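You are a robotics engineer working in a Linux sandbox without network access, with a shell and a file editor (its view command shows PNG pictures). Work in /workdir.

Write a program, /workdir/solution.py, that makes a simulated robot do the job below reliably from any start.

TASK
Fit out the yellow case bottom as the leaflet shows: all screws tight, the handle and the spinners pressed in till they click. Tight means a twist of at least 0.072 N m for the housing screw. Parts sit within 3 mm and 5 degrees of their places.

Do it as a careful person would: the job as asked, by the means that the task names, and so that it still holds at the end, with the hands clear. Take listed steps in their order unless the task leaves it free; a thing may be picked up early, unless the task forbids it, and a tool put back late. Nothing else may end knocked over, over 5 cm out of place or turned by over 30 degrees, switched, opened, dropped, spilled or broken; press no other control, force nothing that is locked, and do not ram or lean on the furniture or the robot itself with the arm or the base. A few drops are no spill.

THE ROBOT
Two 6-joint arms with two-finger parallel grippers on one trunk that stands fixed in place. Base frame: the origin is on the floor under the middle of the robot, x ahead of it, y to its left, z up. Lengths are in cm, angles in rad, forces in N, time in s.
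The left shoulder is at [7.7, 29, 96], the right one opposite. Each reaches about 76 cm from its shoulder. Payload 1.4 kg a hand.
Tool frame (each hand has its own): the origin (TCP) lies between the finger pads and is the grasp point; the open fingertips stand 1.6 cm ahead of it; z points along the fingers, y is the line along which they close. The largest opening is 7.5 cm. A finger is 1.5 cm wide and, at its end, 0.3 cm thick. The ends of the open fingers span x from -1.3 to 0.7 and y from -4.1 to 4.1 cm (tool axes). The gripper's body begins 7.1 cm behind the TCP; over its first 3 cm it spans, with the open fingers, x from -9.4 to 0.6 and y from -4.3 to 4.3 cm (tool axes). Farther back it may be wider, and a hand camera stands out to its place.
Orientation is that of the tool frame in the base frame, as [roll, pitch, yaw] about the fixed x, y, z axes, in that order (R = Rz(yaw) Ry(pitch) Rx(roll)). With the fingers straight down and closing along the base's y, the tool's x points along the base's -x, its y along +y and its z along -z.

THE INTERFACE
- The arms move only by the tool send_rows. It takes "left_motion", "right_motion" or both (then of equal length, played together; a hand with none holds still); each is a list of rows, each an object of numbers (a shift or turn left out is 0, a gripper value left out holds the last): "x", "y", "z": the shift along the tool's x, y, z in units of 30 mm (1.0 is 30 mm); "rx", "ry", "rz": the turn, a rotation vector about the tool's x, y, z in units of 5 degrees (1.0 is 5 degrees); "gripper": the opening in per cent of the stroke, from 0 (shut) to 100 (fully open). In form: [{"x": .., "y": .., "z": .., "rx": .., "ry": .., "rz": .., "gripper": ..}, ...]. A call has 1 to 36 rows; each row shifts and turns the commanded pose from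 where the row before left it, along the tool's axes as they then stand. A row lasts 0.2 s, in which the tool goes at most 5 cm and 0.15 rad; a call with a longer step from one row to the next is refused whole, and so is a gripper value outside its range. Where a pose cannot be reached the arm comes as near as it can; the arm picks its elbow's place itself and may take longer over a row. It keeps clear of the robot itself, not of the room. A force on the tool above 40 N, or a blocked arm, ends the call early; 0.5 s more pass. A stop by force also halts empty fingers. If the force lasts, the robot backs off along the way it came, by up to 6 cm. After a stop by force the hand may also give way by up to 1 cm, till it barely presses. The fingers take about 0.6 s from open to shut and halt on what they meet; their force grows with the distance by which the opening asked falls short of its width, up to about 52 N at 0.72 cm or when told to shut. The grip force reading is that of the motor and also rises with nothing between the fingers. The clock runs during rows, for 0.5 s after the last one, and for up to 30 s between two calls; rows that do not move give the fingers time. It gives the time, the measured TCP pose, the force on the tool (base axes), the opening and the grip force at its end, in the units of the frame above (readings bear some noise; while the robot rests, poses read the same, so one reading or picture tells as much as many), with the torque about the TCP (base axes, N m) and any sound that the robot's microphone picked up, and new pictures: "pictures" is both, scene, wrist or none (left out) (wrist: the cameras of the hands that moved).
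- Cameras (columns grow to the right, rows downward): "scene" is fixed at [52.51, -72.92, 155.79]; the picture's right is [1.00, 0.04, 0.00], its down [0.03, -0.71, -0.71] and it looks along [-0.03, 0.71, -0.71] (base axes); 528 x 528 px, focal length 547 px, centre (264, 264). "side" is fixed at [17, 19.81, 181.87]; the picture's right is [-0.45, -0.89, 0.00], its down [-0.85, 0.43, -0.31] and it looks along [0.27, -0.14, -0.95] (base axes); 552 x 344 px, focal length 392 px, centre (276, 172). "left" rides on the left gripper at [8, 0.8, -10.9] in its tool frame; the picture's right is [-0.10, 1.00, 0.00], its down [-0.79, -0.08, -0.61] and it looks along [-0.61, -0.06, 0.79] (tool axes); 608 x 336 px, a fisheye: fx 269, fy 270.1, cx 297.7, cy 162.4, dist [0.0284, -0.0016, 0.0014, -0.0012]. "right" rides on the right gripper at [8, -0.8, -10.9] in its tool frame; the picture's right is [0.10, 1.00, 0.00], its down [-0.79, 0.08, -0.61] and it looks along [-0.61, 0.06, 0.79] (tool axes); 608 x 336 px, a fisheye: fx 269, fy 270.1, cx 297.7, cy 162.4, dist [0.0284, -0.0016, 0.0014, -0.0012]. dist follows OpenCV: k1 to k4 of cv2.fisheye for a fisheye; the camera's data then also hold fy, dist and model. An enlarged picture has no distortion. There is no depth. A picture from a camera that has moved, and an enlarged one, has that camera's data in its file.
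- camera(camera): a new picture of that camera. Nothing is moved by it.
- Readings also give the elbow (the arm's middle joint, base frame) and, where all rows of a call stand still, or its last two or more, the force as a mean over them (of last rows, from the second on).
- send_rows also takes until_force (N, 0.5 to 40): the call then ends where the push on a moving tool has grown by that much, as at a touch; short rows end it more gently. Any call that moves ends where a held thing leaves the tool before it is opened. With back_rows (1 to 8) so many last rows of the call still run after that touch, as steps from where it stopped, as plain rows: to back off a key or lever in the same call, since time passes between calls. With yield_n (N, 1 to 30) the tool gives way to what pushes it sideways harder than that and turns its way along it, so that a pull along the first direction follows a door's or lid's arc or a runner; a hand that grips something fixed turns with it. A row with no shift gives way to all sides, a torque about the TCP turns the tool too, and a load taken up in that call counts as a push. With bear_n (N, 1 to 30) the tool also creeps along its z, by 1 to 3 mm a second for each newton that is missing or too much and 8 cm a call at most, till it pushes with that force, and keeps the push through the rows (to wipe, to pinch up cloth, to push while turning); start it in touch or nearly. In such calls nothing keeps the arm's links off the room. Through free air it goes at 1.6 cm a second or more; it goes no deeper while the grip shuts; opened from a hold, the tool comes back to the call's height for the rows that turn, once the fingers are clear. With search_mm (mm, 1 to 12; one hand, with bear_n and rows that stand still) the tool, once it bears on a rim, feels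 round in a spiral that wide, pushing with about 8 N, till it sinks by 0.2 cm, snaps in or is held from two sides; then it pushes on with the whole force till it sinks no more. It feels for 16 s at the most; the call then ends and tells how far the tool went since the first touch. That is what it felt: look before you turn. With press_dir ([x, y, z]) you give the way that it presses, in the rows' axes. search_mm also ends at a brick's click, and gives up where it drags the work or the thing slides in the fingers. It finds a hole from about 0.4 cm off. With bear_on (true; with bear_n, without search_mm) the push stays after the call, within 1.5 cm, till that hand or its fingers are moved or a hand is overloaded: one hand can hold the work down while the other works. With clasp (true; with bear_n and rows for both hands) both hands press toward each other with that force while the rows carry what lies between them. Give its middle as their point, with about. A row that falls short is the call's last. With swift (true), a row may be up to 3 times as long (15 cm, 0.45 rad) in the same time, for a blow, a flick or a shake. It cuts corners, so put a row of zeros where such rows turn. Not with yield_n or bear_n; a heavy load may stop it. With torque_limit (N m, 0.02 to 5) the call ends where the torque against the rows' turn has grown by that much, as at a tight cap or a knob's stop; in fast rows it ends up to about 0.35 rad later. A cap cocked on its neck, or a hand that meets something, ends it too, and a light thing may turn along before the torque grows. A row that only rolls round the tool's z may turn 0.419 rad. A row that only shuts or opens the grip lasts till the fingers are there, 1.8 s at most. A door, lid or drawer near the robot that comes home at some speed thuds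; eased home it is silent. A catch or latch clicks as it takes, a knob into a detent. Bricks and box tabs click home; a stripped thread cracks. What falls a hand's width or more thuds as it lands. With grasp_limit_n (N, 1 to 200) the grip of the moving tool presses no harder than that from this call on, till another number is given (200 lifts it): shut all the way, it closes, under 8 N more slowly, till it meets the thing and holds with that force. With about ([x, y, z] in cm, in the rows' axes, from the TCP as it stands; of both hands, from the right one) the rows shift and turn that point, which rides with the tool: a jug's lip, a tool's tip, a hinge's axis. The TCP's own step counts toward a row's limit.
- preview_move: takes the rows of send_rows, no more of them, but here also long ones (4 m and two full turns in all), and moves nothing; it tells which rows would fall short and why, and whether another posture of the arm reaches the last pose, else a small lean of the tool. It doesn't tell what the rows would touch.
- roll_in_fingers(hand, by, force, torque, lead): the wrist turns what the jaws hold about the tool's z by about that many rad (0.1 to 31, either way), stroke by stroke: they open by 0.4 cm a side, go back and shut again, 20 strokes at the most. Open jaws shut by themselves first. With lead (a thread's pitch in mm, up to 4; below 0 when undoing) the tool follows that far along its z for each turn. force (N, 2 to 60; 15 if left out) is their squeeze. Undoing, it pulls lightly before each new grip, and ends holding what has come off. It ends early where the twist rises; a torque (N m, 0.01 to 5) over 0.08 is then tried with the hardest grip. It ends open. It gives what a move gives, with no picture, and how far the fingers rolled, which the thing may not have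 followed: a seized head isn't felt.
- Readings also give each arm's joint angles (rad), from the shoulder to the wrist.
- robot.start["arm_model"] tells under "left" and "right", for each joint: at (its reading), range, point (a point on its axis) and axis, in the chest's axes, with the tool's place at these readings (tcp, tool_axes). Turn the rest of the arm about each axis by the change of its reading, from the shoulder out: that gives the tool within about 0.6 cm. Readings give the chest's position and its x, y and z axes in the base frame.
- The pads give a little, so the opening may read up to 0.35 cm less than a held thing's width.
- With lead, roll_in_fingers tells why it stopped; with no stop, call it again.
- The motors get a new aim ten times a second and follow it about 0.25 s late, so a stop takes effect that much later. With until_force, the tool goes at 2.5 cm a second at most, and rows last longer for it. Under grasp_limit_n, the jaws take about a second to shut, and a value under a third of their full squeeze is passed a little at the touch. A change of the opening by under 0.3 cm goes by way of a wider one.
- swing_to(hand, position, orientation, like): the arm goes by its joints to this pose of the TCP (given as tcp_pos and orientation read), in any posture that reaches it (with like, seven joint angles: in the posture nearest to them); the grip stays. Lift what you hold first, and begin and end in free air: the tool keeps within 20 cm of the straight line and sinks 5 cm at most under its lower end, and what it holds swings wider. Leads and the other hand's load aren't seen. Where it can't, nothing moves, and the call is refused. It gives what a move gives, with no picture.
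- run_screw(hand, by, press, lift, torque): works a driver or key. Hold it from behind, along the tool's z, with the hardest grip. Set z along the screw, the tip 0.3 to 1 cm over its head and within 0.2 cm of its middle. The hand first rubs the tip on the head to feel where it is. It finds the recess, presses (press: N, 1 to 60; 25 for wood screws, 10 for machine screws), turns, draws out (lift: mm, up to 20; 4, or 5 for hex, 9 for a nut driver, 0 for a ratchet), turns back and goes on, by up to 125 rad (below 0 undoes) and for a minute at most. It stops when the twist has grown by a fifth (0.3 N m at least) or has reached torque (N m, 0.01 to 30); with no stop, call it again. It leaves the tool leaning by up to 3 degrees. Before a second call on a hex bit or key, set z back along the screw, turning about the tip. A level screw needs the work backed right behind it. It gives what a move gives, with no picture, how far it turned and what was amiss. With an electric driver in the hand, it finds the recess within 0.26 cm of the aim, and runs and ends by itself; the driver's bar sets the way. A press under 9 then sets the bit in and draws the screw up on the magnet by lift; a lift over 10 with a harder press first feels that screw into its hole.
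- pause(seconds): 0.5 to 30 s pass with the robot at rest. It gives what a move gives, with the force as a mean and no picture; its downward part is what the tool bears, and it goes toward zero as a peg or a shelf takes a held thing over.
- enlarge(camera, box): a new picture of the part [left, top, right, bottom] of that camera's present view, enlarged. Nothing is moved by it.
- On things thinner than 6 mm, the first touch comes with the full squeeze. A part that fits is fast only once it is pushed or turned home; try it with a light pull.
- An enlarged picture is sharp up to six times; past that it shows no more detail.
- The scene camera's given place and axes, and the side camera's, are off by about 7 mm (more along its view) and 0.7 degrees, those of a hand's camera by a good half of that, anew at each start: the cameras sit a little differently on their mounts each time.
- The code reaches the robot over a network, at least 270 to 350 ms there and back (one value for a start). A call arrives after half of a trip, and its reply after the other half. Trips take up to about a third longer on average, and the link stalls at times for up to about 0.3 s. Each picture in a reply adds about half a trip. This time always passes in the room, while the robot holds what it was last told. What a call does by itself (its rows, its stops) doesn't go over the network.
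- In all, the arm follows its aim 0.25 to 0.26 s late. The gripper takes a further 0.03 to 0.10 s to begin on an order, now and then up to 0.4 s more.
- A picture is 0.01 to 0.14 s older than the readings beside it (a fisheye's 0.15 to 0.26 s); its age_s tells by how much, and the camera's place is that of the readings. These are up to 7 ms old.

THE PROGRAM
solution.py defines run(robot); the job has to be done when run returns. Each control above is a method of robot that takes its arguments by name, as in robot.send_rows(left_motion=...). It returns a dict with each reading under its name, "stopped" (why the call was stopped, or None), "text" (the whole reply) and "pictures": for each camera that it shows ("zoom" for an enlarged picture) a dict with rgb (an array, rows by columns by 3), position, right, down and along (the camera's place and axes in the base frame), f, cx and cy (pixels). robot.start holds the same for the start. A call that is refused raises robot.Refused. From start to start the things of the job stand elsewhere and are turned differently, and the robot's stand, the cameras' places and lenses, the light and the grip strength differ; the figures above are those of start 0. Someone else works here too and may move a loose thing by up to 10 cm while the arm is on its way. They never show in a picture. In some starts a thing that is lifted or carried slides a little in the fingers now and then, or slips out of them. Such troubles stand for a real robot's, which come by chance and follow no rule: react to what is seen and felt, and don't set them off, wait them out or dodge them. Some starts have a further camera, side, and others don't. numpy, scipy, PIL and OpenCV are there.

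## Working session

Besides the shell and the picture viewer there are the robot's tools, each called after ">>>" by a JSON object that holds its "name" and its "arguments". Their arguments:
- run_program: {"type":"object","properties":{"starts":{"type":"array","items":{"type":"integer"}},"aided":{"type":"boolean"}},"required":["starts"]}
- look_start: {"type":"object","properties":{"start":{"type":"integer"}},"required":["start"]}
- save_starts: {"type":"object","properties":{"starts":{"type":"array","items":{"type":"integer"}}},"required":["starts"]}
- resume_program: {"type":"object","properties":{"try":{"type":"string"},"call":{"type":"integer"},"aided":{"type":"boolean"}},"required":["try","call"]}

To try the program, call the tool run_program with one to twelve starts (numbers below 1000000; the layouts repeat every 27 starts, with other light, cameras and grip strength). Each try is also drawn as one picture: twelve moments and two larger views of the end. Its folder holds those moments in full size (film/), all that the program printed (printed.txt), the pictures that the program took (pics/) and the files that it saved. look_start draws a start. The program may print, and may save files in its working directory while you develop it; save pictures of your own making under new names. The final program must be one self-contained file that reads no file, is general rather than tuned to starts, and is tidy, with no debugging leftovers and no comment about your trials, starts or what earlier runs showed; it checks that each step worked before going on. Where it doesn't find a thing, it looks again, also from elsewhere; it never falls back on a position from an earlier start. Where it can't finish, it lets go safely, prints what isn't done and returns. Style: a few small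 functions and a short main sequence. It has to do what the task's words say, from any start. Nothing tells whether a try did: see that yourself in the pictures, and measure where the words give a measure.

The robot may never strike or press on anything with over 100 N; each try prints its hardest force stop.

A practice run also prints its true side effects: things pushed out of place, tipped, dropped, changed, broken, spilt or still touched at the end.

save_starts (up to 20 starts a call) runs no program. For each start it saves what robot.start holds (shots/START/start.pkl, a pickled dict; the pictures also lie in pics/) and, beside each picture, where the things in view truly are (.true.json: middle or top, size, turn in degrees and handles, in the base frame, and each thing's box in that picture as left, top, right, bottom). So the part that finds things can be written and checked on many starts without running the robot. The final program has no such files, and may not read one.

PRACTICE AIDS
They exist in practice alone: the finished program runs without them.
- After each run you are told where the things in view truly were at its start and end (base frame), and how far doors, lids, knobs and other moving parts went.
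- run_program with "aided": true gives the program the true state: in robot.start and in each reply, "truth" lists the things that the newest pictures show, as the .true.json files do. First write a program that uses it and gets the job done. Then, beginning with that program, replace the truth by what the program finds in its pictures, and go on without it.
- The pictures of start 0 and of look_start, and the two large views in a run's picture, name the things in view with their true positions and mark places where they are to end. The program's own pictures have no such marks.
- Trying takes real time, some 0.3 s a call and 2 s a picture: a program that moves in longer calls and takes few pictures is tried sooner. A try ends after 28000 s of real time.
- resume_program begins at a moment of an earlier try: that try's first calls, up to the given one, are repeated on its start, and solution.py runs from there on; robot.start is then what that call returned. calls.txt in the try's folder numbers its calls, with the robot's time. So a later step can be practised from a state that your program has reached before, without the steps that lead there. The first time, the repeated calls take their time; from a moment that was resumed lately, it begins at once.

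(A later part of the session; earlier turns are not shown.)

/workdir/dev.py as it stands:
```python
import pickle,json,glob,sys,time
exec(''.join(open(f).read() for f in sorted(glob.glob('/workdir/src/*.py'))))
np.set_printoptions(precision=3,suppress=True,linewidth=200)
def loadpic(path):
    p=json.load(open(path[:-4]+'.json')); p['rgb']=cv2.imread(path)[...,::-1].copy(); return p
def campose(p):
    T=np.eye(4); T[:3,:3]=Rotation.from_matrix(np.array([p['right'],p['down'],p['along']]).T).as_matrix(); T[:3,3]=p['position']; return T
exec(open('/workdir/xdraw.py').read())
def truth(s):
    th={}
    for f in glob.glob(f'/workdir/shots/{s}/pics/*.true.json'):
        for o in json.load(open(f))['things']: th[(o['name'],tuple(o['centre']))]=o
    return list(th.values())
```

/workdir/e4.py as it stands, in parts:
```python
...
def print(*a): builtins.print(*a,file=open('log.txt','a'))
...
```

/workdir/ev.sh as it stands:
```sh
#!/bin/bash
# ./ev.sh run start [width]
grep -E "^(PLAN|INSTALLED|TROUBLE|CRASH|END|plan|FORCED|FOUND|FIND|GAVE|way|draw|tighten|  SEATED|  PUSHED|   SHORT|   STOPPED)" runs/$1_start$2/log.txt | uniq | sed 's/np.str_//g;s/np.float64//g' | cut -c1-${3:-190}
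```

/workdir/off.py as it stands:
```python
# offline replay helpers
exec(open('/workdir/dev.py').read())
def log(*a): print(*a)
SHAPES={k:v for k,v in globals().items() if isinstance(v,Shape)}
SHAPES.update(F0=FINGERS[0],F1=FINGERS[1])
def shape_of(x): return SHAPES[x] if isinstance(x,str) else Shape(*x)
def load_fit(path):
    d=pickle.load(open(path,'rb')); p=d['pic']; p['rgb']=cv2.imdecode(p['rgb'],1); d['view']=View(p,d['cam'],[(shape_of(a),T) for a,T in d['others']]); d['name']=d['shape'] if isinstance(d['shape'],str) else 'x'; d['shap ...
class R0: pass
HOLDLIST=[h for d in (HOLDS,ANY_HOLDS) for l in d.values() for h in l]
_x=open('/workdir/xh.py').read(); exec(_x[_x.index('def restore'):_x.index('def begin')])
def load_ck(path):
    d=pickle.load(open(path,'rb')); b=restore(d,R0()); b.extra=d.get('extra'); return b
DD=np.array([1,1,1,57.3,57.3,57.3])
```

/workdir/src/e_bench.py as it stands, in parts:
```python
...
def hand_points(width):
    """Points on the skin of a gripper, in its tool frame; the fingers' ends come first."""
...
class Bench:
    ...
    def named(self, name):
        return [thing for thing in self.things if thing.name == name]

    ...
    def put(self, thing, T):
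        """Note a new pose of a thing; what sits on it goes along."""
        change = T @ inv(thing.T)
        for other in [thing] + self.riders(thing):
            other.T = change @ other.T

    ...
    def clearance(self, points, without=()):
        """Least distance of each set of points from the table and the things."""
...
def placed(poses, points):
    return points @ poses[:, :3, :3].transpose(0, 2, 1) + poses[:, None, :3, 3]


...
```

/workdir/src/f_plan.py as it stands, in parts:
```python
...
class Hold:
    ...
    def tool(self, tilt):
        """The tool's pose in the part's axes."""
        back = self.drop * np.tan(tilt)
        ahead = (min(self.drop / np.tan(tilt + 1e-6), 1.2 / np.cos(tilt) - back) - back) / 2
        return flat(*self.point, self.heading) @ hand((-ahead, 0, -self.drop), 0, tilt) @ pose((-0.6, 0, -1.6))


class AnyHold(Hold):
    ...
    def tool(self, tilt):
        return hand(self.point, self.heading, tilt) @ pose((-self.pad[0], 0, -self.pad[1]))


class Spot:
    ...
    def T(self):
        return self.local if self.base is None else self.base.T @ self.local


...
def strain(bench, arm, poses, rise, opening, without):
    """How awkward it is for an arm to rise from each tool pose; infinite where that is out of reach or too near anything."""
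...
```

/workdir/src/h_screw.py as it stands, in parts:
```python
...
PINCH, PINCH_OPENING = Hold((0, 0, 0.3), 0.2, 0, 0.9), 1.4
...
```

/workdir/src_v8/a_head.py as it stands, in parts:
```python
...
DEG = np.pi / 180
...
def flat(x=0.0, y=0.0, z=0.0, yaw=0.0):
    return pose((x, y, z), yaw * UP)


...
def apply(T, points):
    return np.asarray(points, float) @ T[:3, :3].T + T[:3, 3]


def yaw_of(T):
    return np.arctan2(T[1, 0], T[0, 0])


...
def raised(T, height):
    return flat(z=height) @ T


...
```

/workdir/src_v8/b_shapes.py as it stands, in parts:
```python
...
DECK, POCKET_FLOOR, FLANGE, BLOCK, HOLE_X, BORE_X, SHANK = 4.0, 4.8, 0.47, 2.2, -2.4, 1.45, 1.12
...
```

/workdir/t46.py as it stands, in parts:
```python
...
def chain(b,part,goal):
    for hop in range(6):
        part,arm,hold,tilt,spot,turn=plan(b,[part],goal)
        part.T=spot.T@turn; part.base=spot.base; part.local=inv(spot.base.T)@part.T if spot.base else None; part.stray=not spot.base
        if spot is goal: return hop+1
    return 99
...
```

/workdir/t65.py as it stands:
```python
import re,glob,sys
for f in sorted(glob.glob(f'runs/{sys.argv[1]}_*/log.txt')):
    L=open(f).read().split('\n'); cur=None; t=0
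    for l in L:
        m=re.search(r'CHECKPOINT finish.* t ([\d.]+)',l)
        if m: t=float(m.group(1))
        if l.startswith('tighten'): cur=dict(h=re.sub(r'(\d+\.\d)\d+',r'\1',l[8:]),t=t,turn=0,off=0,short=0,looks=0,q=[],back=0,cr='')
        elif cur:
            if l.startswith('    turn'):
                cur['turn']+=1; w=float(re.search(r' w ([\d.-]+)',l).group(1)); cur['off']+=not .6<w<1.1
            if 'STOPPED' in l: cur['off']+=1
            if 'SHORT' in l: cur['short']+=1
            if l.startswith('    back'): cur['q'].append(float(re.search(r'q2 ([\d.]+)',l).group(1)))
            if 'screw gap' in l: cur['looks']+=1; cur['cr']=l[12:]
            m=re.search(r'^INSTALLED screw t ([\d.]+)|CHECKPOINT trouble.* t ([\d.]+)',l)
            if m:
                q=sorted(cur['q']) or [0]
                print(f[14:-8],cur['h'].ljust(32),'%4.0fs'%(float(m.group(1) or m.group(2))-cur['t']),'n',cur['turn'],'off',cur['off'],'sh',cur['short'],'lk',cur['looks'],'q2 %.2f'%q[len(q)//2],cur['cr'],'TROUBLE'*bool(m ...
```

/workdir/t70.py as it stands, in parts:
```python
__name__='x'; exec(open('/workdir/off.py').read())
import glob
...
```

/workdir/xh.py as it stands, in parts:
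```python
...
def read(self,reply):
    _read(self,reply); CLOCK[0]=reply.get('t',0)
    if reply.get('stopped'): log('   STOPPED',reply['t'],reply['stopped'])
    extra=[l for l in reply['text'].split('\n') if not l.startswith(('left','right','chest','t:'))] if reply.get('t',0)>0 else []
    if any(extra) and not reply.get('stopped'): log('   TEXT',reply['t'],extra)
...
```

```bash
cd /workdir; python3 t65.py 044; for s in 21 20 3 12; do echo == $s; grep -E "DRAWN|STAGED|TROUBLE|draw case|room to" runs/044_start$s/log.txt | cut -c1-150 | awk '{printf "%s |", $0} END{print ""}' | sed 's/  */ /g; s/match/m/g; s/risen/r/g; s/STAGED spinner over target/\n ST/g'; done
```

```text
1 left tilt 33.0 [ 15. -25.]        508s n 62 off 1 sh 0 lk 17 q2 0.79 -0.06 turned 7.14 hard 2.69 creep [ 0.79  0.91  0.01 -0.61] 
17 left tilt 48.0 [ -5. -70.]        414s n 39 off 2 sh 0 lk 16 q2 0.80 -0.09 turned 6.63 hard 2.34 creep [ 0.05 -0.98  0.34 -1.08] TROUBLE
17 left tilt 48.0 [-10. -65.]         24s n 1 off 2 sh 0 lk 1 q2 0.00 -0.08 turned 0.00 hard 0.00 creep [-0.22  0.16  0.14 -0.35] TROUBLE
17 left tilt 51.0 [ -5. -70.]        226s n 12 off 3 sh 0 lk 9 q2 0.88 -0.10 turned 2.51 hard 2.51 creep [ 0.04 -0.8  -0.12 -0.83] 
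2 right tilt 33.0 [ 15. -20.]       613s n 81 off 0 sh 0 lk 18 q2 1.01 -0.06 turned 7.68 hard 2.33 creep [ 0.73 -1.53 -0.13 -0.63] 
25 left tilt 27.0 [ 60. -60.]        103s n 7 off 0 sh 0 lk 4 q2 1.41 0.26 turned 2.00 hard 0.00 creep [ 0.2  -0.06 -0.04 -0.5 ] 
25 left tilt 27.0 [ 70. -50.]        105s n 7 off 0 sh 0 lk 4 q2 2.04 0.26 turned 2.00 hard 0.00 creep [ 0.12 -0.03  0.02 -0.04] 
7 left tilt 27.0 [ 20. -55.]        407s n 39 off 0 sh 0 lk 17 q2 0.72 -0.05 turned 7.38 hard 3.01 creep [ 0.18  0.29 -0.01  0.45] 
8 left tilt 39.0 [ 20. -10.]        633s n 91 off 0 sh 0 lk 18 q2 0.77 -0.05 turned 7.33 hard 2.33 creep [ 0.97  0.42  0.05 -0.47] 
9 right tilt 27.0 [ 65. -50.]       386s n 33 off 0 sh 0 lk 17 q2 0.84 -0.03 turned 8.09 hard 2.34 creep [ 0.62 -0.15 -0.04  0.28] 
== 21
room to draw 3.2 [55.85 1.99 73.99] [55.94 2.23 73.99] 73.99043362507308 |draw case [55.74 2.18 74. ] right 4.5 21.0 [-3.49 -0.03 0.1 -0.02 1.92 1.16] F [ 4.4 -0.1 0.9] 4.43 | 
 ST 0.10 clicks 0 | DRAWN 1 r 0.79 m 0.68 | DRAWN 2 r 1.87 m 0.68 | 
 ST 0.10 clicks 0 | DRAWN 1 r 0.74 m 0.65 | DRAWN 2 r 1.76 m 0.67 | 
 ST -0.30 clicks 0 | DRAWN 1 r 1.34 m 0.68 | DRAWN 2 r 2.31 m 0.68 | 
 ST -0.05 clicks 0 | DRAWN 1 r 1.19 m 0.61 | DRAWN 2 r 2.22 m 0.65 | 
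 ST 0.04 clicks 0 | DRAWN 1 r 1.06 m 0.65 | DRAWN 2 r 2.01 m 0.70 | 
 ST 0.03 clicks 0 | DRAWN 1 r 1.15 m 0.68 | DRAWN 2 r 1.95 m 0.65 | 
 ST -0.08 clicks 0 |
== 20
room to draw 2.0 [56.91 4.09 74.13] [57.04 4.23 74.15] 74.15003505331025 |draw case [56.81 4.16 74.1 ] right 4.5 21.0 [-2.14 0.09 0.07 0.07 1.49 1.05] F [5.2 0.2 1.9] 4.39 | 
 ST -0.02 clicks 0 | DRAWN 1 r 0.85 m 0.65 | DRAWN 2 r 1.94 m 0.70 | 
 ST -0.10 clicks 0 | DRAWN 1 r 0.80 m 0.69 | DRAWN 2 r 1.94 m 0.52 | 
 ST 0.13 clicks 0 | DRAWN 1 r 0.99 m 0.68 | DRAWN 2 r 1.87 m 0.69 | 
 ST -0.26 clicks 0 | DRAWN 1 r 1.03 m 0.67 | DRAWN 2 r 1.93 m 0.69 | 
 ST 0.07 clicks 0 | DRAWN 1 r 0.84 m 0.69 | DRAWN 2 r 1.86 m 0.71 | 
 ST 0.09 clicks 0 | DRAWN 1 r 1.01 m 0.64 | DRAWN 2 r 2.11 m 0.72 | 
 ST -0.21 clicks 0 |
== 3
TROUBLE the bush doesn't go home |room to draw 1.8 [54.85 1.71 73.92] [54.87 1.95 73.91] 73.90539855230614 |draw case [54.81 1.82 73.93] right 4.5 18.0 [-1.91 -0.01 0.06 -0.01 1.52 1.35] F [4. 0. 0.9] 4.43 | 
 ST -0.15 clicks 0 | DRAWN 1 r 0.73 m 0.78 | DRAWN 2 r 2.03 m 0.75 | 
 ST -0.01 clicks 0 | DRAWN 1 r 0.90 m 0.76 | DRAWN 2 r 1.94 m 0.73 | 
 ST -0.00 clicks 0 | DRAWN 1 r 1.36 m 0.71 | DRAWN 2 r 2.24 m 0.70 | 
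 ST 0.13 clicks 0 | DRAWN 1 r 1.05 m 0.72 | DRAWN 2 r 2.09 m 0.70 | 
 ST -0.13 clicks 0 | DRAWN 1 r 1.04 m 0.75 | DRAWN 2 r 2.21 m 0.71 | 
 ST -0.08 clicks 0 | DRAWN 1 r 1.09 m 0.68 | DRAWN 2 r 2.01 m 0.75 | 
 ST 0.07 clicks 0 |
== 12
room to draw 2.0 [56.34 1.07 74.01] [56.45 1.06 74.08] 74.07705799539143 |draw case [56.38 1.01 73.97] right 4.5 21.0 [-2.14 0.01 0.04 -0.06 1.33 1.22] F [ 4.4 -1.7 1.2] 4.42 | 
 ST -0.09 clicks 0 | DRAWN 1 r 0.76 m 0.75 | DRAWN 2 r 1.69 m 0.73 | 
 ST 0.02 clicks 0 | DRAWN 1 r 0.99 m 0.70 | DRAWN 2 r 1.93 m 0.67 | 
 ST -0.03 clicks 0 | DRAWN 1 r 0.99 m 0.71 | DRAWN 2 r 2.01 m 0.78 | 
 ST -0.03 clicks 0 | DRAWN 1 r 0.85 m 0.72 | DRAWN 2 r 1.81 m 0.66 | 
 ST -0.08 clicks 0 | DRAWN 1 r 1.35 m 0.62 | DRAWN 2 r 2.13 m 0.73 | 
 ST -0.02 clicks 0 | DRAWN 1 r 1.08 m 0.68 | DRAWN 2 r 2.00 m 0.72 | 
 ST -0.15 clicks 0 |
```

```bash
cd /workdir; for s in 25 1 8 17; do echo == $s; ./ev.sh 044 $s 170; done 2>&1 | cut -c1-190 | head -150
```

```text
== 25
PLAN start 25
plan housing [46.21 52.88 73.94] -> [53.58 41.21 78.74] case goal left Hold tilt 0 tool z [-0.  0. -1.] [ 0. -0. -1.] incline 0.00 cost 2.56
  SEATED housing over seat -0.13 seen -0.11 clicks 0
INSTALLED housing t 193.9 setbacks 0
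plan screw [32.37 10.22 75.49] -> [53.84 38.89 80.08] housing goal left Hold tilt 21 tool z [ 0.27 -0.24 -0.93] [ 0.35  0.09 -0.93] incline 0.00 cost 1.51
  SEATED screw over seat -0.26 seen -0.23 clicks 0
tighten left tilt 27.00000000000001 [ 60. -60.]
INSTALLED screw t 369.7 setbacks 0
plan handle [29.59 55.31 73.94] -> [47.68 29.23 78.06] case goal left Hold tilt 9 tool z [ 0.02  0.16 -0.99] [ 0.   -0.16 -0.99] incline -0.00 cost 1.52
  SEATED handle over seat 0.34 seen 0.34 clicks 1
INSTALLED handle t 440.1 setbacks 0
plan housing [43.27 63.34 73.94] -> [41.42 41.01 78.83] case goal left Hold tilt 21 tool z [ 0.34  0.1  -0.93] [ 0.36  0.   -0.93] incline -0.00 cost 2.55
  SEATED housing over seat 0.16 seen 0.23 clicks 0
TROUBLE the housing doesn't go home
way on (array([41.05, 40.89, 78.81]), True)
  SEATED housing over seat -0.04 seen -0.06 clicks 0
INSTALLED housing t 530.0 setbacks 1
plan screw [32.41  6.58 75.76] -> [41.1  38.52 79.94] housing goal left Hold tilt 15 tool z [ 0.11 -0.25 -0.96] [ 0.26  0.01 -0.97] incline -0.00 cost 1.39
  SEATED screw over seat -0.20 seen -0.22 clicks 0
tighten left tilt 27.00000000000001 [ 70. -50.]
INSTALLED screw t 702.9 setbacks 0
END 710.5
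== 1
PLAN start 1
plan housing [53.96 38.51 74.15] -> [63.5  12.03 78.95] case goal left Hold tilt 33 tool z [ 0.53  0.11 -0.84] [ 0.54 -0.02 -0.84] incline 0.00 cost 2.08
  SEATED housing over seat -0.05 seen -0.01 clicks 0
INSTALLED housing t 189.5 setbacks 0
draw case [56.93  0.38 74.26] left 4.5 36.0 [-2.25 -0.12  0.02  0.08  1.49 -1.1 ] F [4.2 0.4 0.2] 4.41
FIND case [54.68  0.27 74.26]
FOUND upright [54.71  0.32 74.15] -91.79227941602748
plan screw [ 38.28 -23.71  75.7 ] -> [61.33  9.48 80.05] housing goal left Hold tilt 39 tool z [ 0.26 -0.57 -0.78] [ 0.61 -0.14 -0.78] incline -0.00 cost 2.49
  SEATED screw over seat -0.19 seen -0.22 clicks 0
tighten left tilt 33.00000000000001 [ 15. -25.]
   STOPPED 829.9 stopped in row 12 (left hand): the held thing left the tool; the commanded pose is now the measured one
INSTALLED screw t 875.3 setbacks 0
plan handle [41.1  28.59 74.15] -> [55.66  1.47 78.17] case goal left Hold tilt 45 tool z [ 0.26 -0.66 -0.71] [-0.02 -0.71 -0.71] incline -0.00 cost 3.38
  SEATED handle over seat 0.03 seen 0.03 clicks 1
INSTALLED handle t 929.5 setbacks 0
END 940.8
== 8
PLAN start 8
plan housing [49.47 35.23 74.08] -> [64.32 11.1  78.88] case goal left Hold tilt 36 tool z [ 0.58  0.09 -0.81] [ 0.59 -0.02 -0.81] incline -0.00 cost 2.16
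  SEATED housing over seat -0.09 seen -0.03 clicks 0
INSTALLED housing t 165.1 setbacks 0
draw case [57.76 -0.39 74.13] left 4.5 39.0 [-1.93 -0.21 -0.03  0.12  1.02 -1.39] F [ 4.7 -0.1 -0.2] 4.46
FIND case [55.83 -0.59 74.13]
FOUND upright [56.07 -0.59 74.08] -91.38923169156223
plan screw [ 37.55 -26.36  75.63] -> [62.57  8.57 79.99] housing goal left Hold tilt 42 tool z [ 0.27 -0.61 -0.74] [ 0.63 -0.23 -0.75] incline 0.00 cost 2.85
  SEATED screw over seat -0.17 seen -0.14 clicks 0
tighten left tilt 39.0 [ 20. -10.]
INSTALLED screw t 921.8 setbacks 0
END 930.8
== 17
PLAN start 17
plan housing [61.81 29.43 74.07] -> [51.19  4.74 78.07] case  left Hold tilt 27 tool z [ 0.44 -0.1  -0.89] [ 0.45 -0.04 -0.89] incline 0.00 cost 4.06
plan housing [50.93  4.64 78.28] -> [61.73 -8.19 79.14] case goal right Hold tilt 36 tool z [ 0.59 -0.06 -0.81] [ 0.59 -0.05 -0.81] incline -0.00 cost 2.29
  SEATED housing over seat -0.05 seen -0.03 clicks 0
INSTALLED housing t 232.7 setbacks 0
draw case [56.71  4.18 74.14] right 4.5 36.0 [-1.91  0.22  0.02 -0.23  1.11  1.24] F [ 3.7 -0.6  2.2] 4.44
FIND case [54.8   4.39 74.14]
FOUND upright [54.85  4.38 74.07] -95.33327770965666
plan screw [ 40.8  -23.86  75.62] -> [60.25 -5.55 79.96] housing goal right Hold tilt 33 tool z [ 0.52  0.15 -0.84] [ 0.49  0.23 -0.84] incline 0.00 cost 2.02
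  SEATED screw over seat -0.01 seen -0.05 clicks 0
tighten left tilt 48.0 [ -5. -70.]
   STOPPED 754.0 stopped in row 6 (left hand): the held thing left the tool; the commanded pose is now the measured one
TROUBLE stopped in row 6 (left hand): the held thing left the tool; the commanded pose is now the measured one
tighten left tilt 48.0 [-10. -65.]
   STOPPED 778.1 stopped in row 2 (left hand): the held thing left the tool; the commanded pose is now the measured one
TROUBLE stopped in row 2 (left hand): the held thing left the tool; the commanded pose is now the measured one
tighten left tilt 51.00000000000002 [ -5. -70.]
   STOPPED 854.1 stopped in row 17 (left hand): the arm was blocked (hand on something outside); the commanded pose is now the measured one
   STOPPED 901.9 stopped in row 17 (left hand): the arm was blocked; the commanded pose is now the measured one
   STOPPED 959.4 stopped in row 17 (left hand): the arm was blocked (hand on something outside); the commanded pose is now the measured one
INSTALLED screw t 1004.6 setbacks 2
plan handle [38.54 34.96 74.07] -> [54.96  2.97 78.34] case goal left Hold tilt 45 tool z [ 0.01  0.71 -0.71] [-0.08 -0.71 -0.7 ] incline 0.00 cost 3.59
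  SEATED handle over seat -0.09 seen -0.09 clicks 1
INSTALLED handle t 1074.0 setbacks 0
END 1085.3
```

```bash
cd /workdir; grep -v -E "^   fit" runs/044_start17/log.txt | sed -n '/^tighten/,/INSTALLED screw/p' | grep -E "turn t|back t|screw gap|STOPPED|TROUBLE|tighten" | cut -c1-150 | sed 's/  */ /g' | tail -95
```

```text
 screw gap 0.24 turned 3.25 hard 0.00 creep [-0.06 -0.75 0.32 -0.43]
 turn t546 [ 0.17 0.43 -0.48 0.72 0.18 0.45] F [-3.8 2. 8. ] w 0.77 q2 0.73 38.0
 back t551 miss [-0.12 0.03 0.18] bias [0.12 0.16 0. ] F [-1.9 1.2 1.9] q2 0.80 q6 0.40
 turn t556 [ 0.17 0.44 -0.38 0.53 0.05 0.66] F [-3.1 -0.4 7. ] w 0.77 q2 0.72 38.4
 back t560 miss [0. 0.01 0.23] bias [0.12 0.16 0. ] F [-3. 3.4 0.8] q2 0.80 q6 0.41
 turn t565 [ 0.17 0.43 -0.29 0.45 0.23 0.57] F [ 1.1 -2.2 7.9] w 0.8 q2 0.74 43.9
 back t570 miss [ 0.04 -0.1 0.19] bias [0.13 0.12 0. ] F [-1.1 1.1 1.5] q2 0.82 q6 0.41
 screw gap 0.11 turned 3.75 hard 0.00 creep [-0.03 -0.84 0.33 -0.6 ]
 turn t576 [ 0.21 0.23 -0.3 0.33 -0.21 0.28] F [-3.7 -0.3 3.4] w 0.79 q2 0.59 42.6
 back t580 miss [0. 0.11 0.18] bias [0.13 0.17 0. ] F [-2.4 1.9 1.5] q2 0.77 q6 0.40
 turn t584 [ 0.2 0.44 -0.24 0.22 -0.25 0.45] F [-3.6 0.4 4.4] w 0.8 q2 0.58 41.7
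 back t588 miss [ 0.07 -0.03 0.19] bias [0.16 0.16 0. ] F [-2.4 2.1 1. ] q2 0.80 q6 0.41
 turn t592 [ 0.2 0.33 -0.22 0.36 -0.12 0.71] F [-1.8 -1.7 4.2] w 0.8 q2 0.61 41.0
 back t596 miss [-0.05 -0.04 0.19] bias [0.14 0.14 0. ] F [-1.1 1.4 0.9] q2 0.79 q6 0.41
 screw gap 0.05 turned 4.29 hard 0.00 creep [-0. -0.87 0.35 -0.5 ]
 turn t604 [ 0.11 0.39 -0.47 0.65 0.49 0.57] F [-2.7 0.1 7.8] w 0.8 q2 0.72 35.8
 back t608 miss [-0.03 -0.01 0.23] bias [0.13 0.13 0. ] F [-4.2 4.1 1.2] q2 0.78 q6 0.41
 turn t613 [ 0.12 0.37 -0.35 0.46 0.07 0.68] F [-2.9 -1.2 7.1] w 0.8 q2 0.73 38.1
 back t618 miss [0.03 0.04 0.21] bias [0.14 0.15 0. ] F [-2.2 2.6 1.1] q2 0.79 q6 0.41
 screw gap 0.03 turned 4.63 hard 0.33 creep [ 0.01 -0.88 0.35 -0.62]
 turn t625 [ 0.12 0.4 -0.46 0.85 0.45 0.58] F [-1.8 -0.5 7.5] w 0.8 q2 0.70 37.5
 back t630 miss [-0.08 0.06 0.23] bias [0.11 0.18 0. ] F [-3.9 3.8 2.3] q2 0.77 q6 0.41
 turn t634 [ 0.09 0.36 -0.35 0.26 -0.06 0.67] F [-3.3 -0.2 7.6] w 0.79 q2 0.74 37.3
 back t639 miss [0.03 0.01 0.27] bias [0.12 0.18 0. ] F [-3.1 3.6 1.9] q2 0.80 q6 0.41
 screw gap 0.02 turned 4.96 hard 0.67 creep [ 0.04 -0.93 0.32 -0.79]
 turn t646 [ 0.06 0.4 -0.43 0.74 0.15 0.38] F [-2.6 -0.6 7.3] w 0.78 q2 0.70 44.8
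 back t650 miss [ 0.01 -0.02 0.2 ] bias [0.12 0.17 0. ] F [-1.8 1.8 1.9] q2 0.78 q6 0.40
 turn t655 [ 0.12 0.26 -0.4 0.43 0.26 0.52] F [-2.9 -0.4 8.2] w 0.81 q2 0.70 38.3
 back t660 miss [0.02 0.02 0.17] bias [0.13 0.18 0. ] F [-1.7 2.1 1.6] q2 0.78 q6 0.41
 screw gap -0.00 turned 5.30 hard 1.00 creep [ 0.04 -0.97 0.33 -0.82]
 turn t667 [ 0.13 0.38 -0.41 0.74 0.28 0.82] F [ 0.8 -2.5 8.2] w 0.77 q2 0.70 36.6
 back t672 miss [-0.05 0.08 0.19] bias [0.11 0.21 0. ] F [ 0.3 -0.3 2. ] q2 0.77 q6 0.40
 turn t676 [ 0.15 0.39 -0.35 0.4 0.2 0.68] F [-1.2 -1.5 8. ] w 0.77 q2 0.70 37.1
 back t681 miss [-0.01 -0. 0.2 ] bias [0.11 0.21 0. ] F [-1.2 1.4 1.1] q2 0.78 q6 0.41
 screw gap -0.02 turned 5.63 hard 1.34 creep [ 0.03 -0.99 0.35 -0.88]
 turn t688 [ 0.06 0.44 -0.49 0.47 0.03 0.55] F [-2.6 -0.6 7.6] w 0.78 q2 0.74 37.7
 back t693 miss [ 0.04 -0.06 0.19] bias [0.12 0.18 0. ] F [-1.5 1.5 1.1] q2 0.78 q6 0.40
 turn t698 [ 0.07 0.37 -0.4 0.32 0.09 0.59] F [-2.4 -1.1 6.9] w 0.76 q2 0.73 37.5
 back t702 miss [0.04 0.05 0.21] bias [0.14 0.2 0. ] F [-2.2 2.1 0.7] q2 0.78 q6 0.41
 screw gap -0.06 turned 5.96 hard 1.67 creep [ 0.07 -0.93 0.35 -0.79]
 turn t709 [ 0.08 0.43 -0.46 0.74 0.7 0.62] F [-4. -0.1 8.2] w 0.76 q2 0.68 37.0
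 back t714 miss [-0.04 0.02 0.19] bias [0.12 0.2 0. ] F [-3. 2.3 1.3] q2 0.76 q6 0.41
 turn t718 [ 0.09 0.35 -0.33 0.3 0.55 0.86] F [-0.6 -2.1 7.3] w 0.79 q2 0.70 38.5
 back t723 miss [ 0. -0.08 0.15] bias [0.12 0.17 0. ] F [0.6 0.4 0.8] q2 0.78 q6 0.41
 screw gap -0.07 turned 6.30 hard 2.01 creep [ 0.07 -1.01 0.32 -0.97]
 turn t730 [-0.01 0.45 -0.44 0.62 0.82 1.02] F [-3.7 -0.2 8.3] w 0.75 q2 0.72 38.5
 back t735 miss [-0.06 0.07 0.2 ] bias [0.1 0.2 0. ] F [-2.5 2.8 1. ] q2 0.75 q6 0.41
 turn t739 [ 0.14 0.31 -0.38 0.39 0.37 0.68] F [-4.2 0.1 8.1] w 0.71 q2 0.68 36.4
 back t743 miss [0.05 0.05 0.21] bias [0.12 0.22 0. ] F [-3.2 2.5 0.5] q2 0.77 q6 0.41
 screw gap -0.09 turned 6.63 hard 2.34 creep [ 0.05 -0.98 0.34 -1.08]
 turn t750 [ 0.25 0.09 -0.44 0.4 -0.38 0.36] F [-2.9 0.1 7.7] w 0.54 q2 0.69 34.1
 STOPPED 754.0 stopped in row 6 (left hand): the held thing left the tool; the commanded pose is now the measured one
TROUBLE stopped in row 6 (left hand): the held thing left the tool; the commanded pose is now the measured one
tighten left tilt 48.0 [-10. -65.]
 screw gap -0.08 turned 0.00 hard 0.00 creep [-0.22 0.16 0.14 -0.35]
 turn t777 [-0.05 0.36 -0.31 0.42 0.52 0.49] F [-3.2 2.2 8.5] w 0.54 q2 0.74 32.2
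 STOPPED 778.1 stopped in row 2 (left hand): the held thing left the tool; the commanded pose is now the measured one
TROUBLE stopped in row 2 (left hand): the held thing left the tool; the commanded pose is now the measured one
tighten left tilt 51.00000000000002 [ -5. -70.]
 screw gap -0.08 turned 0.00 hard 0.00 creep [-0.07 -0.41 -0.01 -0.49]
 turn t801 [-0.08 0.45 -0.46 0.46 1.03 0.55] F [-3.3 1.2 8.3] w 0.75 q2 0.83 35.9
 back t806 miss [0.15 0.16 0.29] bias [0.06 0.07 0. ] F [0. 0.8 1.1] q2 0.89 q6 0.40
 turn t810 [-0.02 0.5 -0.37 0.5 0.65 0.87] F [-1.7 -0.6 7.5] w 0.76 q2 0.88 32.6
 back t815 miss [0.08 0.03 0.27] bias [0.09 0.08 0. ] F [-0.6 1.3 1.4] q2 0.91 q6 0.39
 screw gap -0.07 turned 0.33 hard 0.33 creep [-0.05 -0.56 -0.16 -0.41]
 turn t822 [ 0.17 0.24 -0.41 0.43 0.38 1.08] F [-2.4 -0.9 7. ] w 0.75 q2 0.83 44.8
 back t827 miss [0. 0.02 0.14] bias [0.09 0.08 0. ] F [-1.6 0.6 2. ] q2 0.89 q6 0.39
 turn t832 [ 0.24 0.1 -0.41 0.01 -0.24 0.77] F [-1.7 -0.8 7.6] w 0.67 q2 0.85 39.3
 back t836 miss [0.05 0.03 0.17] bias [0.12 0.1 0. ] F [-1. 1. 0.5] q2 0.90 q6 0.39
 screw gap -0.09 turned 0.67 hard 0.67 creep [-0.06 -0.59 -0.14 -0.48]
 turn t844 [ 0.28 0.17 -0.44 0.15 0.02 0.66] F [-0.2 -1.6 7.6] w 0.67 q2 0.83 47.3
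 back t849 miss [0. 0.08 0.15] bias [0.12 0.13 0. ] F [ 0.5 -0.2 4.1] q2 0.88 q6 0.39
 STOPPED 854.1 stopped in row 17 (left hand): the arm was blocked (hand on something outside); the commanded pose is now the measured one
 screw gap -0.07 turned 0.84 hard 0.84 creep [ 0. -0.62 0.03 -0.61]
 turn t880 [ 0.01 0.42 -0.34 0.71 0.62 0.38] F [-3. 1.1 7.5] w 0.7 q2 0.80 48.4
 back t885 miss [0.06 0.01 0.31] bias [0.14 0.13 0. ] F [0.4 0.3 0.4] q2 0.87 q6 0.40
 turn t889 [-0.03 0.44 -0.42 0.66 0.44 0.84] F [-4.3 1.7 8.3] w 0.73 q2 0.85 32.3
 back t894 miss [ 0.12 -0.1 0.37] bias [0.19 0.1 0. ] F [-2.3 1.7 1.5] q2 0.89 q6 0.39
 screw gap -0.08 turned 1.17 hard 1.17 creep [ 0.07 -0.73 -0.13 -0.65]
 STOPPED 901.9 stopped in row 17 (left hand): the arm was blocked; the commanded pose is now the measured one
 screw gap -0.09 turned 1.42 hard 1.42 creep [ 0.11 -0.7 -0. -0.49]
 turn t929 [ 0. 0.3 -0.4 0.43 0.54 1.08] F [-2.3 0.3 7.7] w 0.73 q2 0.83 46.4
 back t934 miss [0.04 0.03 0.31] bias [0.21 0.11 0. ] F [-1.3 0.6 2.2] q2 0.86 q6 0.39
 turn t938 [ 0.14 0.11 -0.34 0.05 0.09 0.98] F [-3.1 0. 7. ] w 0.74 q2 0.83 45.4
 back t943 miss [ 0.03 -0.04 0.31] bias [0.22 0.09 0. ] F [-1.6 1.8 1.4] q2 0.86 q6 0.39
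 screw gap -0.08 turned 1.75 hard 1.75 creep [ 0.07 -0.77 -0.15 -0.62]
 turn t950 [ 0.19 0.12 -0.46 -0.07 0.39 0.7 ] F [-2.3 -0.5 7. ] w 0.73 q2 0.81 45.7
 back t954 miss [-0.13 0.04 0.15] bias [0.17 0.11 0. ] F [-1.6 1.3 2.1] q2 0.84 q6 0.39
 STOPPED 959.4 stopped in row 17 (left hand): the arm was blocked (hand on something outside); the commanded pose is now the measured one
 screw gap -0.07 turned 2.17 hard 2.17 creep [ 0.08 -0.77 0.03 -0.57]
 turn t986 [ 0.06 0.32 -0.44 0.19 0.92 1.07] F [-2.6 -0.1 7.5] w 0.74 q2 0.80 47.0
 back t990 miss [-0.09 -0.02 0.32] bias [0.13 0.1 0. ] F [ 0. -0.1 1. ] q2 0.86 q6 0.39
 turn t995 [ 0.13 0.25 -0.42 0.41 0.29 0.99] F [-2.4 -1.4 7.3] w 0.78 q2 0.80 37.1
 back t999 miss [-0.03 0.11 0.18] bias [0.12 0.14 0. ] F [-0.4 0.8 1.1] q2 0.85 q6 0.39
 screw gap -0.10 turned 2.51 hard 2.51 creep [ 0.04 -0.8 -0.12 -0.83]
```

```bash
cd /workdir; python3 t65.py 040 | cut -c1-140
```

```text
17 left tilt 35.9 [ 25. -15.]        460s n 63 off 0 sh 0 lk 16 q2 0.63 -0.06 turned 6.78 hard 2.33 creep [ 0.32  0.16 -0.02 -0.25] 
17 left tilt 20.9 [  20. -100.]      361s n 32 off 0 sh 0 lk 17 q2 1.38 -0.13 turned 7.34 hard 3.34 creep [ 0.21  0.13 -0.05  0.05] 
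17 left tilt 51.0 [-10. -65.]        593s n 40 off 9 sh 0 lk 20 q2 0.85 -0.06 turned 5.35 hard 0.15 creep [ 0.74 -0.88  0.49  0.35] TROUBLE
17 left tilt 51.0 [-10. -60.]        214s n 4 off 8 sh 0 lk 8 q2 0.67 -0.08 turned 0.28 hard 0.28 creep [ 0.95 -0.84 -0.04  0.69] TROUBLE
17 right tilt 42.0 [  0. -15.]       406s n 50 off 4 sh 0 lk 10 q2 0.82 -0.06 turned 2.37 hard 2.37 creep [ 2.32  0.42 -0.35  3.29] 
17 right tilt 23.9 [100. -20.]       570s n 39 off 5 sh 0 lk 21 q2 0.71 -0.03 turned 7.84 hard 2.51 creep [ 0.61 -0.39  0.14  0.53] 
18 right tilt 45.0 [60.  0.]         424s n 45 off 0 sh 0 lk 18 q2 0.65 -0.07 turned 7.33 hard 2.33 creep [ 0.2   0.33 -0.08  0.57] 
18 left tilt 23.9 [ 25. -95.]        672s n 30 off 0 sh 18 lk 24 q2 1.13 -0.04 turned 7.51 hard 2.51 creep [-0.02 -0.19 -0.27 -0.58] 
18 right tilt 27.0 [ 60. -35.]        41s n 1 off 1 sh 0 lk 1 q2 0.00 0.38 turned 0.00 hard 0.00 creep [ 0.28  0.1   0.05 -0.15] TROUBLE
18 right tilt 27.0 [ 60. -35.]       659s n 52 off 4 sh 0 lk 28 q2 0.64 -0.03 turned 10.50 hard 4.34 creep [ 0.54 -0.77 -0.14 -0.39] 
18 right tilt 17.9 [105. -15.]       370s n 32 off 0 sh 0 lk 17 q2 1.34 -0.10 turned 8.01 hard 2.67 creep [ 0.18  0.08 -0.04  0.09] 
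19 left tilt 39.0 [30. -5.]          535s n 73 off 0 sh 0 lk 17 q2 0.75 -0.05 turned 7.10 hard 2.72 creep [-0.3   0.65 -0.02  0.71] 
19 left tilt 15.0 [  15. -105.]      406s n 33 off 0 sh 0 lk 17 q2 1.28 0.03 turned 8.34 hard 2.34 creep [ 0.41  0.34 -0.22 -1.74] 
19 right tilt 33.0 [ 20. -20.]       564s n 68 off 3 sh 0 lk 19 q2 1.02 -0.04 turned 7.97 hard 2.53 creep [ 0.28 -0.73  0.2  -0.83] 
19 right tilt 20.9 [110. -10.]       397s n 34 off 0 sh 0 lk 17 q2 1.19 0.03 turned 8.17 hard 2.34 creep [-0.22 -0.25 -0.22 -0.04] 
20 left tilt 39.0 [ 30. -10.]        519s n 68 off 0 sh 0 lk 17 q2 0.66 -0.05 turned 7.33 hard 2.33 creep [ 0.37 -0.44 -0.   -0.99] 
20 left tilt 20.9 [ 25. -95.]        375s n 31 off 0 sh 0 lk 16 q2 1.35 -0.08 turned 7.67 hard 2.34 creep [ 0.04  0.23  0.02 -0.6 ] 
20 left tilt 51.0 [-10. -60.]        687s n 37 off 14 sh 0 lk 21 q2 0.78 -0.08 turned 5.00 hard 0.97 creep [ 0.91 -1.24  0.4   0.58] TROUBLE
20 right tilt 39.0 [  5. -10.]       407s n 56 off 2 sh 0 lk 9 q2 0.77 -0.08 turned 2.54 hard 2.54 creep [ 1.14  0.64 -0.45  1.65] 
20 right tilt 23.9 [110. -10.]       374s n 31 off 0 sh 0 lk 16 q2 0.66 -0.02 turned 7.67 hard 2.34 creep [ 0.25  0.04 -0.12  0.41] 
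21 left tilt 33.0 [ 25. -15.]        514s n 68 off 0 sh 0 lk 17 q2 0.70 -0.06 turned 7.33 hard 2.33 creep [-0.01  0.55 -0.03  1.11] 
21 left tilt 17.9 [  15. -105.]      378s n 31 off 0 sh 0 lk 16 q2 1.39 0.05 turned 7.67 hard 2.34 creep [ 0.04  0.31 -0.24 -1.05] 
21 left tilt 51.0 [ -5. -60.]        610s n 35 off 11 sh 0 lk 18 q2 0.68 -0.06 turned 4.89 hard 0.61 creep [ 1.77 -0.81  0.45  2.87] TROUBLE
21 right tilt 42.0 [  5. -15.]       330s n 46 off 0 sh 0 lk 8 q2 0.98 -0.07 turned 2.33 hard 2.33 creep [ 1.01 -0.12 -0.54  0.24] 
21 right tilt 23.9 [115.  -5.]       934s n 33 off 4 sh 15 lk 28 q2 1.18 -0.01 turned 7.76 hard 2.42 creep [ 0.27  0.39  0.1  -0.1 ] 
22 left tilt 27.0 [ 15. -55.]        473s n 47 off 1 sh 0 lk 21 q2 0.71 -0.06 turned 8.34 hard 3.68 creep [ 0.13  0.63 -0.03  0.37] 
22 left tilt 17.9 [  20. -100.]      598s n 36 off 0 sh 11 lk 24 q2 1.43 -0.02 turned 7.84 hard 3.68 creep [ 0.23  0.59 -0.1  -1.16] 
22 right tilt 35.9 [ 15. -20.]       569s n 76 off 0 sh 0 lk 18 q2 1.03 -0.03 turned 7.39 hard 3.50 creep [ 0.65 -0.84 -0.12 -0.37] 
22 right tilt 20.9 [115.  -5.]       403s n 34 off 0 sh 0 lk 17 q2 1.02 0.00 turned 8.17 hard 2.34 creep [ 0.53 -0.4  -0.19  0.39] 
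23 left tilt 33.0 [ 10. -20.]        598s n 91 off 0 sh 0 lk 18 q2 0.66 -0.06 turned 7.33 hard 2.33 creep [ 0.48 -0.42 -0.01 -0.75] 
23 left tilt 20.9 [ 25. -95.]        359s n 31 off 0 sh 0 lk 16 q2 1.25 -0.05 turned 7.18 hard 2.67 creep [ 0.2  -0.08  0.01 -0.3 ] 
23 right tilt 35.9 [ 10. -25.]       564s n 78 off 0 sh 0 lk 18 q2 1.03 -0.07 turned 7.58 hard 2.72 creep [ 0.79 -0.24 -0.04  0.76] 
23 right tilt 20.9 [110. -10.]       523s n 33 off 0 sh 8 lk 20 q2 1.05 -0.02 turned 8.51 hard 2.51 creep [-0.41 -0.37 -0.01 -0.02] 
24 left tilt 29.9 [ 20. -25.]        472s n 60 off 0 sh 0 lk 18 q2 0.68 -0.13 turned 7.50 hard 3.00 creep [-0.02  0.23  0.04  0.31] 
24 left tilt 17.9 [  20. -100.]      335s n 29 off 0 sh 0 lk 15 q2 1.40 -0.01 turned 7.01 hard 2.34 creep [-0.03  0.39  0.   -0.92] 
24 left tilt 51.0 [ -5. -65.]        428s n 41 off 1 sh 0 lk 17 q2 0.76 -0.05 turned 6.92 hard 2.42 creep [ 0.11 -0.62  0.38 -0.38] 
24 right tilt 20.9 [115.  -5.]       396s n 33 off 0 sh 0 lk 17 q2 0.90 -0.03 turned 8.34 hard 2.34 creep [ 0.49  0.11 -0.11  1.1 ] 
26 left tilt 33.0 [ 20. -25.]        452s n 54 off 2 sh 0 lk 17 q2 0.69 -0.06 turned 7.12 hard 2.63 creep [0.08 0.56 0.03 0.46] 
26 left tilt 20.9 [  20. -100.]      378s n 32 off 0 sh 0 lk 17 q2 1.44 -0.10 turned 7.34 hard 3.34 creep [ 0.22  0.13 -0.28 -0.73] 
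26 right tilt 35.9 [  5. -25.]       609s n 91 off 0 sh 0 lk 18 q2 1.06 -0.05 turned 7.33 hard 2.33 creep [ 0.44 -0.3  -0.05  0.24] 
26 right tilt 20.9 [120.   0.]       872s n 30 off 0 sh 29 lk 30 q2 1.39 0.01 turned 7.51 hard 2.51 creep [ 0.27 -0.26 -0.06  0.1 ] 
82 left tilt 42.0 [ 25. -10.]        579s n 77 off 1 sh 0 lk 18 q2 0.76 -0.05 turned 7.19 hard 2.33 creep [ 0.44  0.1  -0.07 -0.52] 
82 left tilt 17.9 [  15. -105.]      411s n 34 off 0 sh 0 lk 18 q2 1.23 -0.01 turned 8.01 hard 3.34 creep [-0.03  0.04 -0.22 -0.52] 
82 right tilt 42.0 [  5. -25.]       669s n 81 off 3 sh 0 lk 20 q2 1.11 -0.03 turned 7.42 hard 2.92 creep [ 1.92 -0.38  0.16  1.44] 
82 right tilt 23.9 [115.  -5.]       178s n 5 off 1 sh 4 lk 5 q2 1.31 0.41 turned 1.33 hard 0.00 creep [ 0.77 -0.11  0.09 -0.02] TROUBLE
82 right tilt 29.9 [ 60. -60.]        20s n 0 off 0 sh 0 lk 0 q2 0.00  TROUBLE
82 right tilt 27.0 [110. -10.]        13s n 0 off 0 sh 0 lk 0 q2 0.00  TROUBLE
82 right tilt 27.0 [110. -10.]        13s n 0 off 0 sh 0 lk 0 q2 0.00  TROUBLE
82 right tilt 29.9 [ 60. -60.]        13s n 0 off 0 sh 0 lk 0 q2 0.00  TROUBLE
89 left tilt 39.0 [ 15. -10.]        704s n 108 off 0 sh 0 lk 19 q2 0.78 -0.06 turned 7.36 hard 2.43 creep [-0.28  0.93 -0.03  1.52] 
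89 left tilt 20.9 [ 25. -95.]        364s n 29 off 0 sh 0 lk 15 q2 1.24 -0.05 turned 7.01 hard 2.34 creep [ 0.05  0.31 -0.31 -1.4 ] 
89 right tilt 42.0 [  5. -20.]       757s n 105 off 4 sh 0 lk 21 q2 0.96 -0.05 turned 7.47 hard 2.89 creep [3.02 0.41 0.13 3.68] 
89 right tilt 20.9 [100. -20.]       345s n 29 off 0 sh 0 lk 15 q2 0.65 -0.01 turned 7.01 hard 2.34 creep [ 0.44 -0.1  -0.11  0.07] 
```

```bash
cd /workdir; grep -E "turn t" runs/040_start82/log.txt | tail -3 | cut -c1-150; cat runs/040_*/log.txt runs/044_*/log.txt | grep -E "turn t" | sed 's/.* w //' | awk '$1<0.6||$1>1.1{print $1}' | sort -n | uniq -c | awk '{printf "%s x%s, ",$2,$1}'; cat > t72.py <<'E'
__name__='x'; exec(open('/workdir/off.py').read())
import glob
def options(bench, screw):
    headings, hole, strokes = np.arange(150, -151, -5) * DEG, apply(screw.base.T, (HOLE_X, 0, FLANGE)), []
    poses = np.array([flat(*hole, heading) @ PINCH.tool(tilt) for tilt in PINCH.tilts for heading in headings])
    narrow = bench.clearance(placed(raised(poses, 0.3), hand_points(PINCH_OPENING)[0]), [screw]) < 0.2
    out=[]
    for arm in bench.arms:
        costs = np.where(narrow, np.inf, strain(bench, arm, poses, 0.5, PINCH_OPENING, [screw])).reshape(len(PINCH.tilts), -1)
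        costs[:, np.c_[np.cos(headings), np.sin(headings)] @ (hole - arm.chain.points[0])[:2] < 0] = np.inf
        strokes=[]
        for k, first in np.argwhere(costs < np.inf):
            row = costs[k, first:first + 25]
            strokes += [(1.3 * np.log(count - 1) - row[:count].mean() - 0.4 * row[0], arm, PINCH.tilts[k], headings[first:first + count])
                        for count in range(3, 1 + np.argmin(np.r_[row < np.inf, False]))]
        if strokes:
            s=max(strokes,key=itemgetter(0)); out.append('%s %.2f tilt %.0f %s'%(arm.side[0],s[0],s[2]/DEG,(s[3][[0,-1]]/DEG).round()))
    return out
for s in map(int,sys.argv[1:]):
    ps=sorted(glob.glob(f'runs/040_start{s}/ck_finish*.pkl'),key=lambda p:int(p.split('finish')[1][:-4]))
    b=load_ck(ps[0]); case=b.things[0]
    for dx in (0,-1.3,-1.3):
        b.put(case,flat(dx)@case.T)
        hs=sorted(b.named('housing'),key=lambda h:-h.T[0,3])[:2]; hs.sort(key=lambda h:-h.T[1,3]); sc=[x for x in b.named('screw') if x.base.name=='housing'][0]
        r=[]
        for h in hs:
            sc.base=h; sc.T=h.T@flat(HOLE_X,0,.9); r.append(options(b,sc))
        print(s,case.T[:2,3].round(1),'%.0f'%(yaw_of(case.T)/DEG),r)
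E
(python3 t72.py 17 20 21 > /tmp/a &) ; python3 t72.py 24 89 26; sleep 2; cat /tmp/a
```

```text
    turn t2661 [-0.83  0.29 -0.2   0.04  1.88  0.5 ] F [ 0.  -0.4  6.9] w 0.8 q2 1.31 32.7
    turn t2698 [-0.68  0.2  -0.19  0.1   1.77  0.61] F [-1.8 -1.6  6.3] w 0.79 q2 1.30 38.9
    turn t2735 [-0.91 -0.69 -0.79 -1.73  2.42  0.14] F [ 0.3 -1.4  4.2] w 0.0 q2 1.14 15.8
0.0 x17, 0.01 x2, 0.02 x5, 0.03 x5, 0.04 x1, 0.08 x1, 0.28 x1, 0.34 x1, 0.54 x2, 24 [55.7  3.2] -89 [['l 1.12 tilt 30 [ 15. -25.]', 'r -3.33 tilt 54 [45. 30.]'], ['l 0.18 tilt 51 [-10. -65.]', 'r 0.34 tilt 42 [  5. -25.]']]
24 [54.4  3.2] -89 [['l 1.88 tilt 27 [ 15. -60.]', 'r -1.09 tilt 54 [55. 20.]'], ['l 0.68 tilt 48 [-10. -65.]', 'r 0.69 tilt 36 [ 10. -20.]']]
24 [53.1  3.2] -89 [['l 2.41 tilt 27 [ 25. -70.]', 'r -0.58 tilt 54 [60. 20.]'], ['l 0.98 tilt 48 [-10. -70.]', 'r 1.12 tilt 30 [ 25. -15.]']]
89 [57.7 -0.5] -92 [['l 0.00 tilt 42 [20. -5.]', 'r -1.80 tilt 54 [45. 20.]'], ['l -2.58 tilt 54 [-25. -45.]', 'r 0.52 tilt 42 [  5. -25.]']]
89 [56.4 -0.5] -92 [['l 0.51 tilt 39 [ 20. -10.]', 'r -0.83 tilt 54 [55. 15.]'], ['l -1.02 tilt 54 [-25. -55.]', 'r 0.93 tilt 36 [ 10. -25.]']]
89 [55.1 -0.5] -92 [['l 0.86 tilt 33 [ 15. -20.]', 'r -0.14 tilt 51 [55. 10.]'], ['l -0.46 tilt 54 [-25. -65.]', 'r 1.33 tilt 30 [ 25. -20.]']]
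26 [54.8  1.9] -96 [['l 1.12 tilt 33 [ 15. -25.]', 'r -1.17 tilt 54 [50. 20.]'], ['l 0.46 tilt 48 [-15. -65.]', 'r 1.13 tilt 30 [ 20. -20.]']]
26 [53.5  1.9] -96 [['l 1.52 tilt 30 [ 15. -35.]', 'r -0.47 tilt 54 [55. 15.]'], ['l 0.82 tilt 48 [-15. -70.]', 'r 2.01 tilt 27 [ 55. -20.]']]
26 [52.2  1.9] -96 [['l 2.09 tilt 27 [ 15. -65.]', 'r 0.14 tilt 51 [60. 10.]'], ['l 1.08 tilt 45 [-15. -70.]', 'r 2.47 tilt 27 [ 65. -30.]']]
17 [56.5  4.2] -95 [['l 0.89 tilt 42 [ 30. -10.]'], ['l 0.30 tilt 48 [-15. -60.]', 'r -0.09 tilt 42 [  0. -20.]']]
17 [55.2  4.2] -95 [['l 1.20 tilt 36 [ 30. -15.]'], ['l 0.69 tilt 48 [-15. -65.]', 'r 0.36 tilt 36 [  5. -20.]']]
17 [53.9  4.2] -95 [['l 1.71 tilt 27 [ 15. -55.]', 'r -1.86 tilt 54 [50. 25.]'], ['l 0.95 tilt 45 [-15. -65.]', 'r 0.81 tilt 30 [ 20. -10.]']]
20 [56.9  4.1] -92 [['l 0.87 tilt 39 [ 25. -10.]'], ['l 0.11 tilt 51 [-10. -60.]', 'r 0.02 tilt 42 [  5. -20.]']]
20 [55.6  4.1] -92 [['l 1.25 tilt 33 [ 25. -20.]', 'r -4.67 tilt 57 [45. 25.]'], ['l 0.53 tilt 48 [-10. -60.]', 'r 0.41 tilt 42 [  5. -25.]']]
20 [54.3  4.1] -92 [['l 1.80 tilt 27 [ 15. -55.]', 'r -2.11 tilt 54 [50. 25.]'], ['l 0.91 tilt 48 [-10. -70.]', 'r 0.75 tilt 36 [ 10. -20.]']]
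21 [55.9  2.3] -89 [['l 0.99 tilt 33 [ 20. -15.]', 'r -1.84 tilt 54 [50. 25.]'], ['l -0.04 tilt 51 [-20. -60.]', 'r 0.45 tilt 42 [  5. -25.]']]
21 [54.6  2.3] -89 [['l 1.73 tilt 27 [ 10. -55.]', 'r -0.77 tilt 54 [55. 20.]'], ['l 0.37 tilt 48 [-15. -60.]', 'r 0.77 tilt 36 [ 10. -20.]']]
21 [53.3  2.3] -89 [['l 2.32 tilt 27 [ 20. -70.]', 'r -0.19 tilt 51 [55. 15.]'], ['l 0.82 tilt 48 [-10. -70.]', 'r 1.22 tilt 30 [ 25. -15.]']]
```

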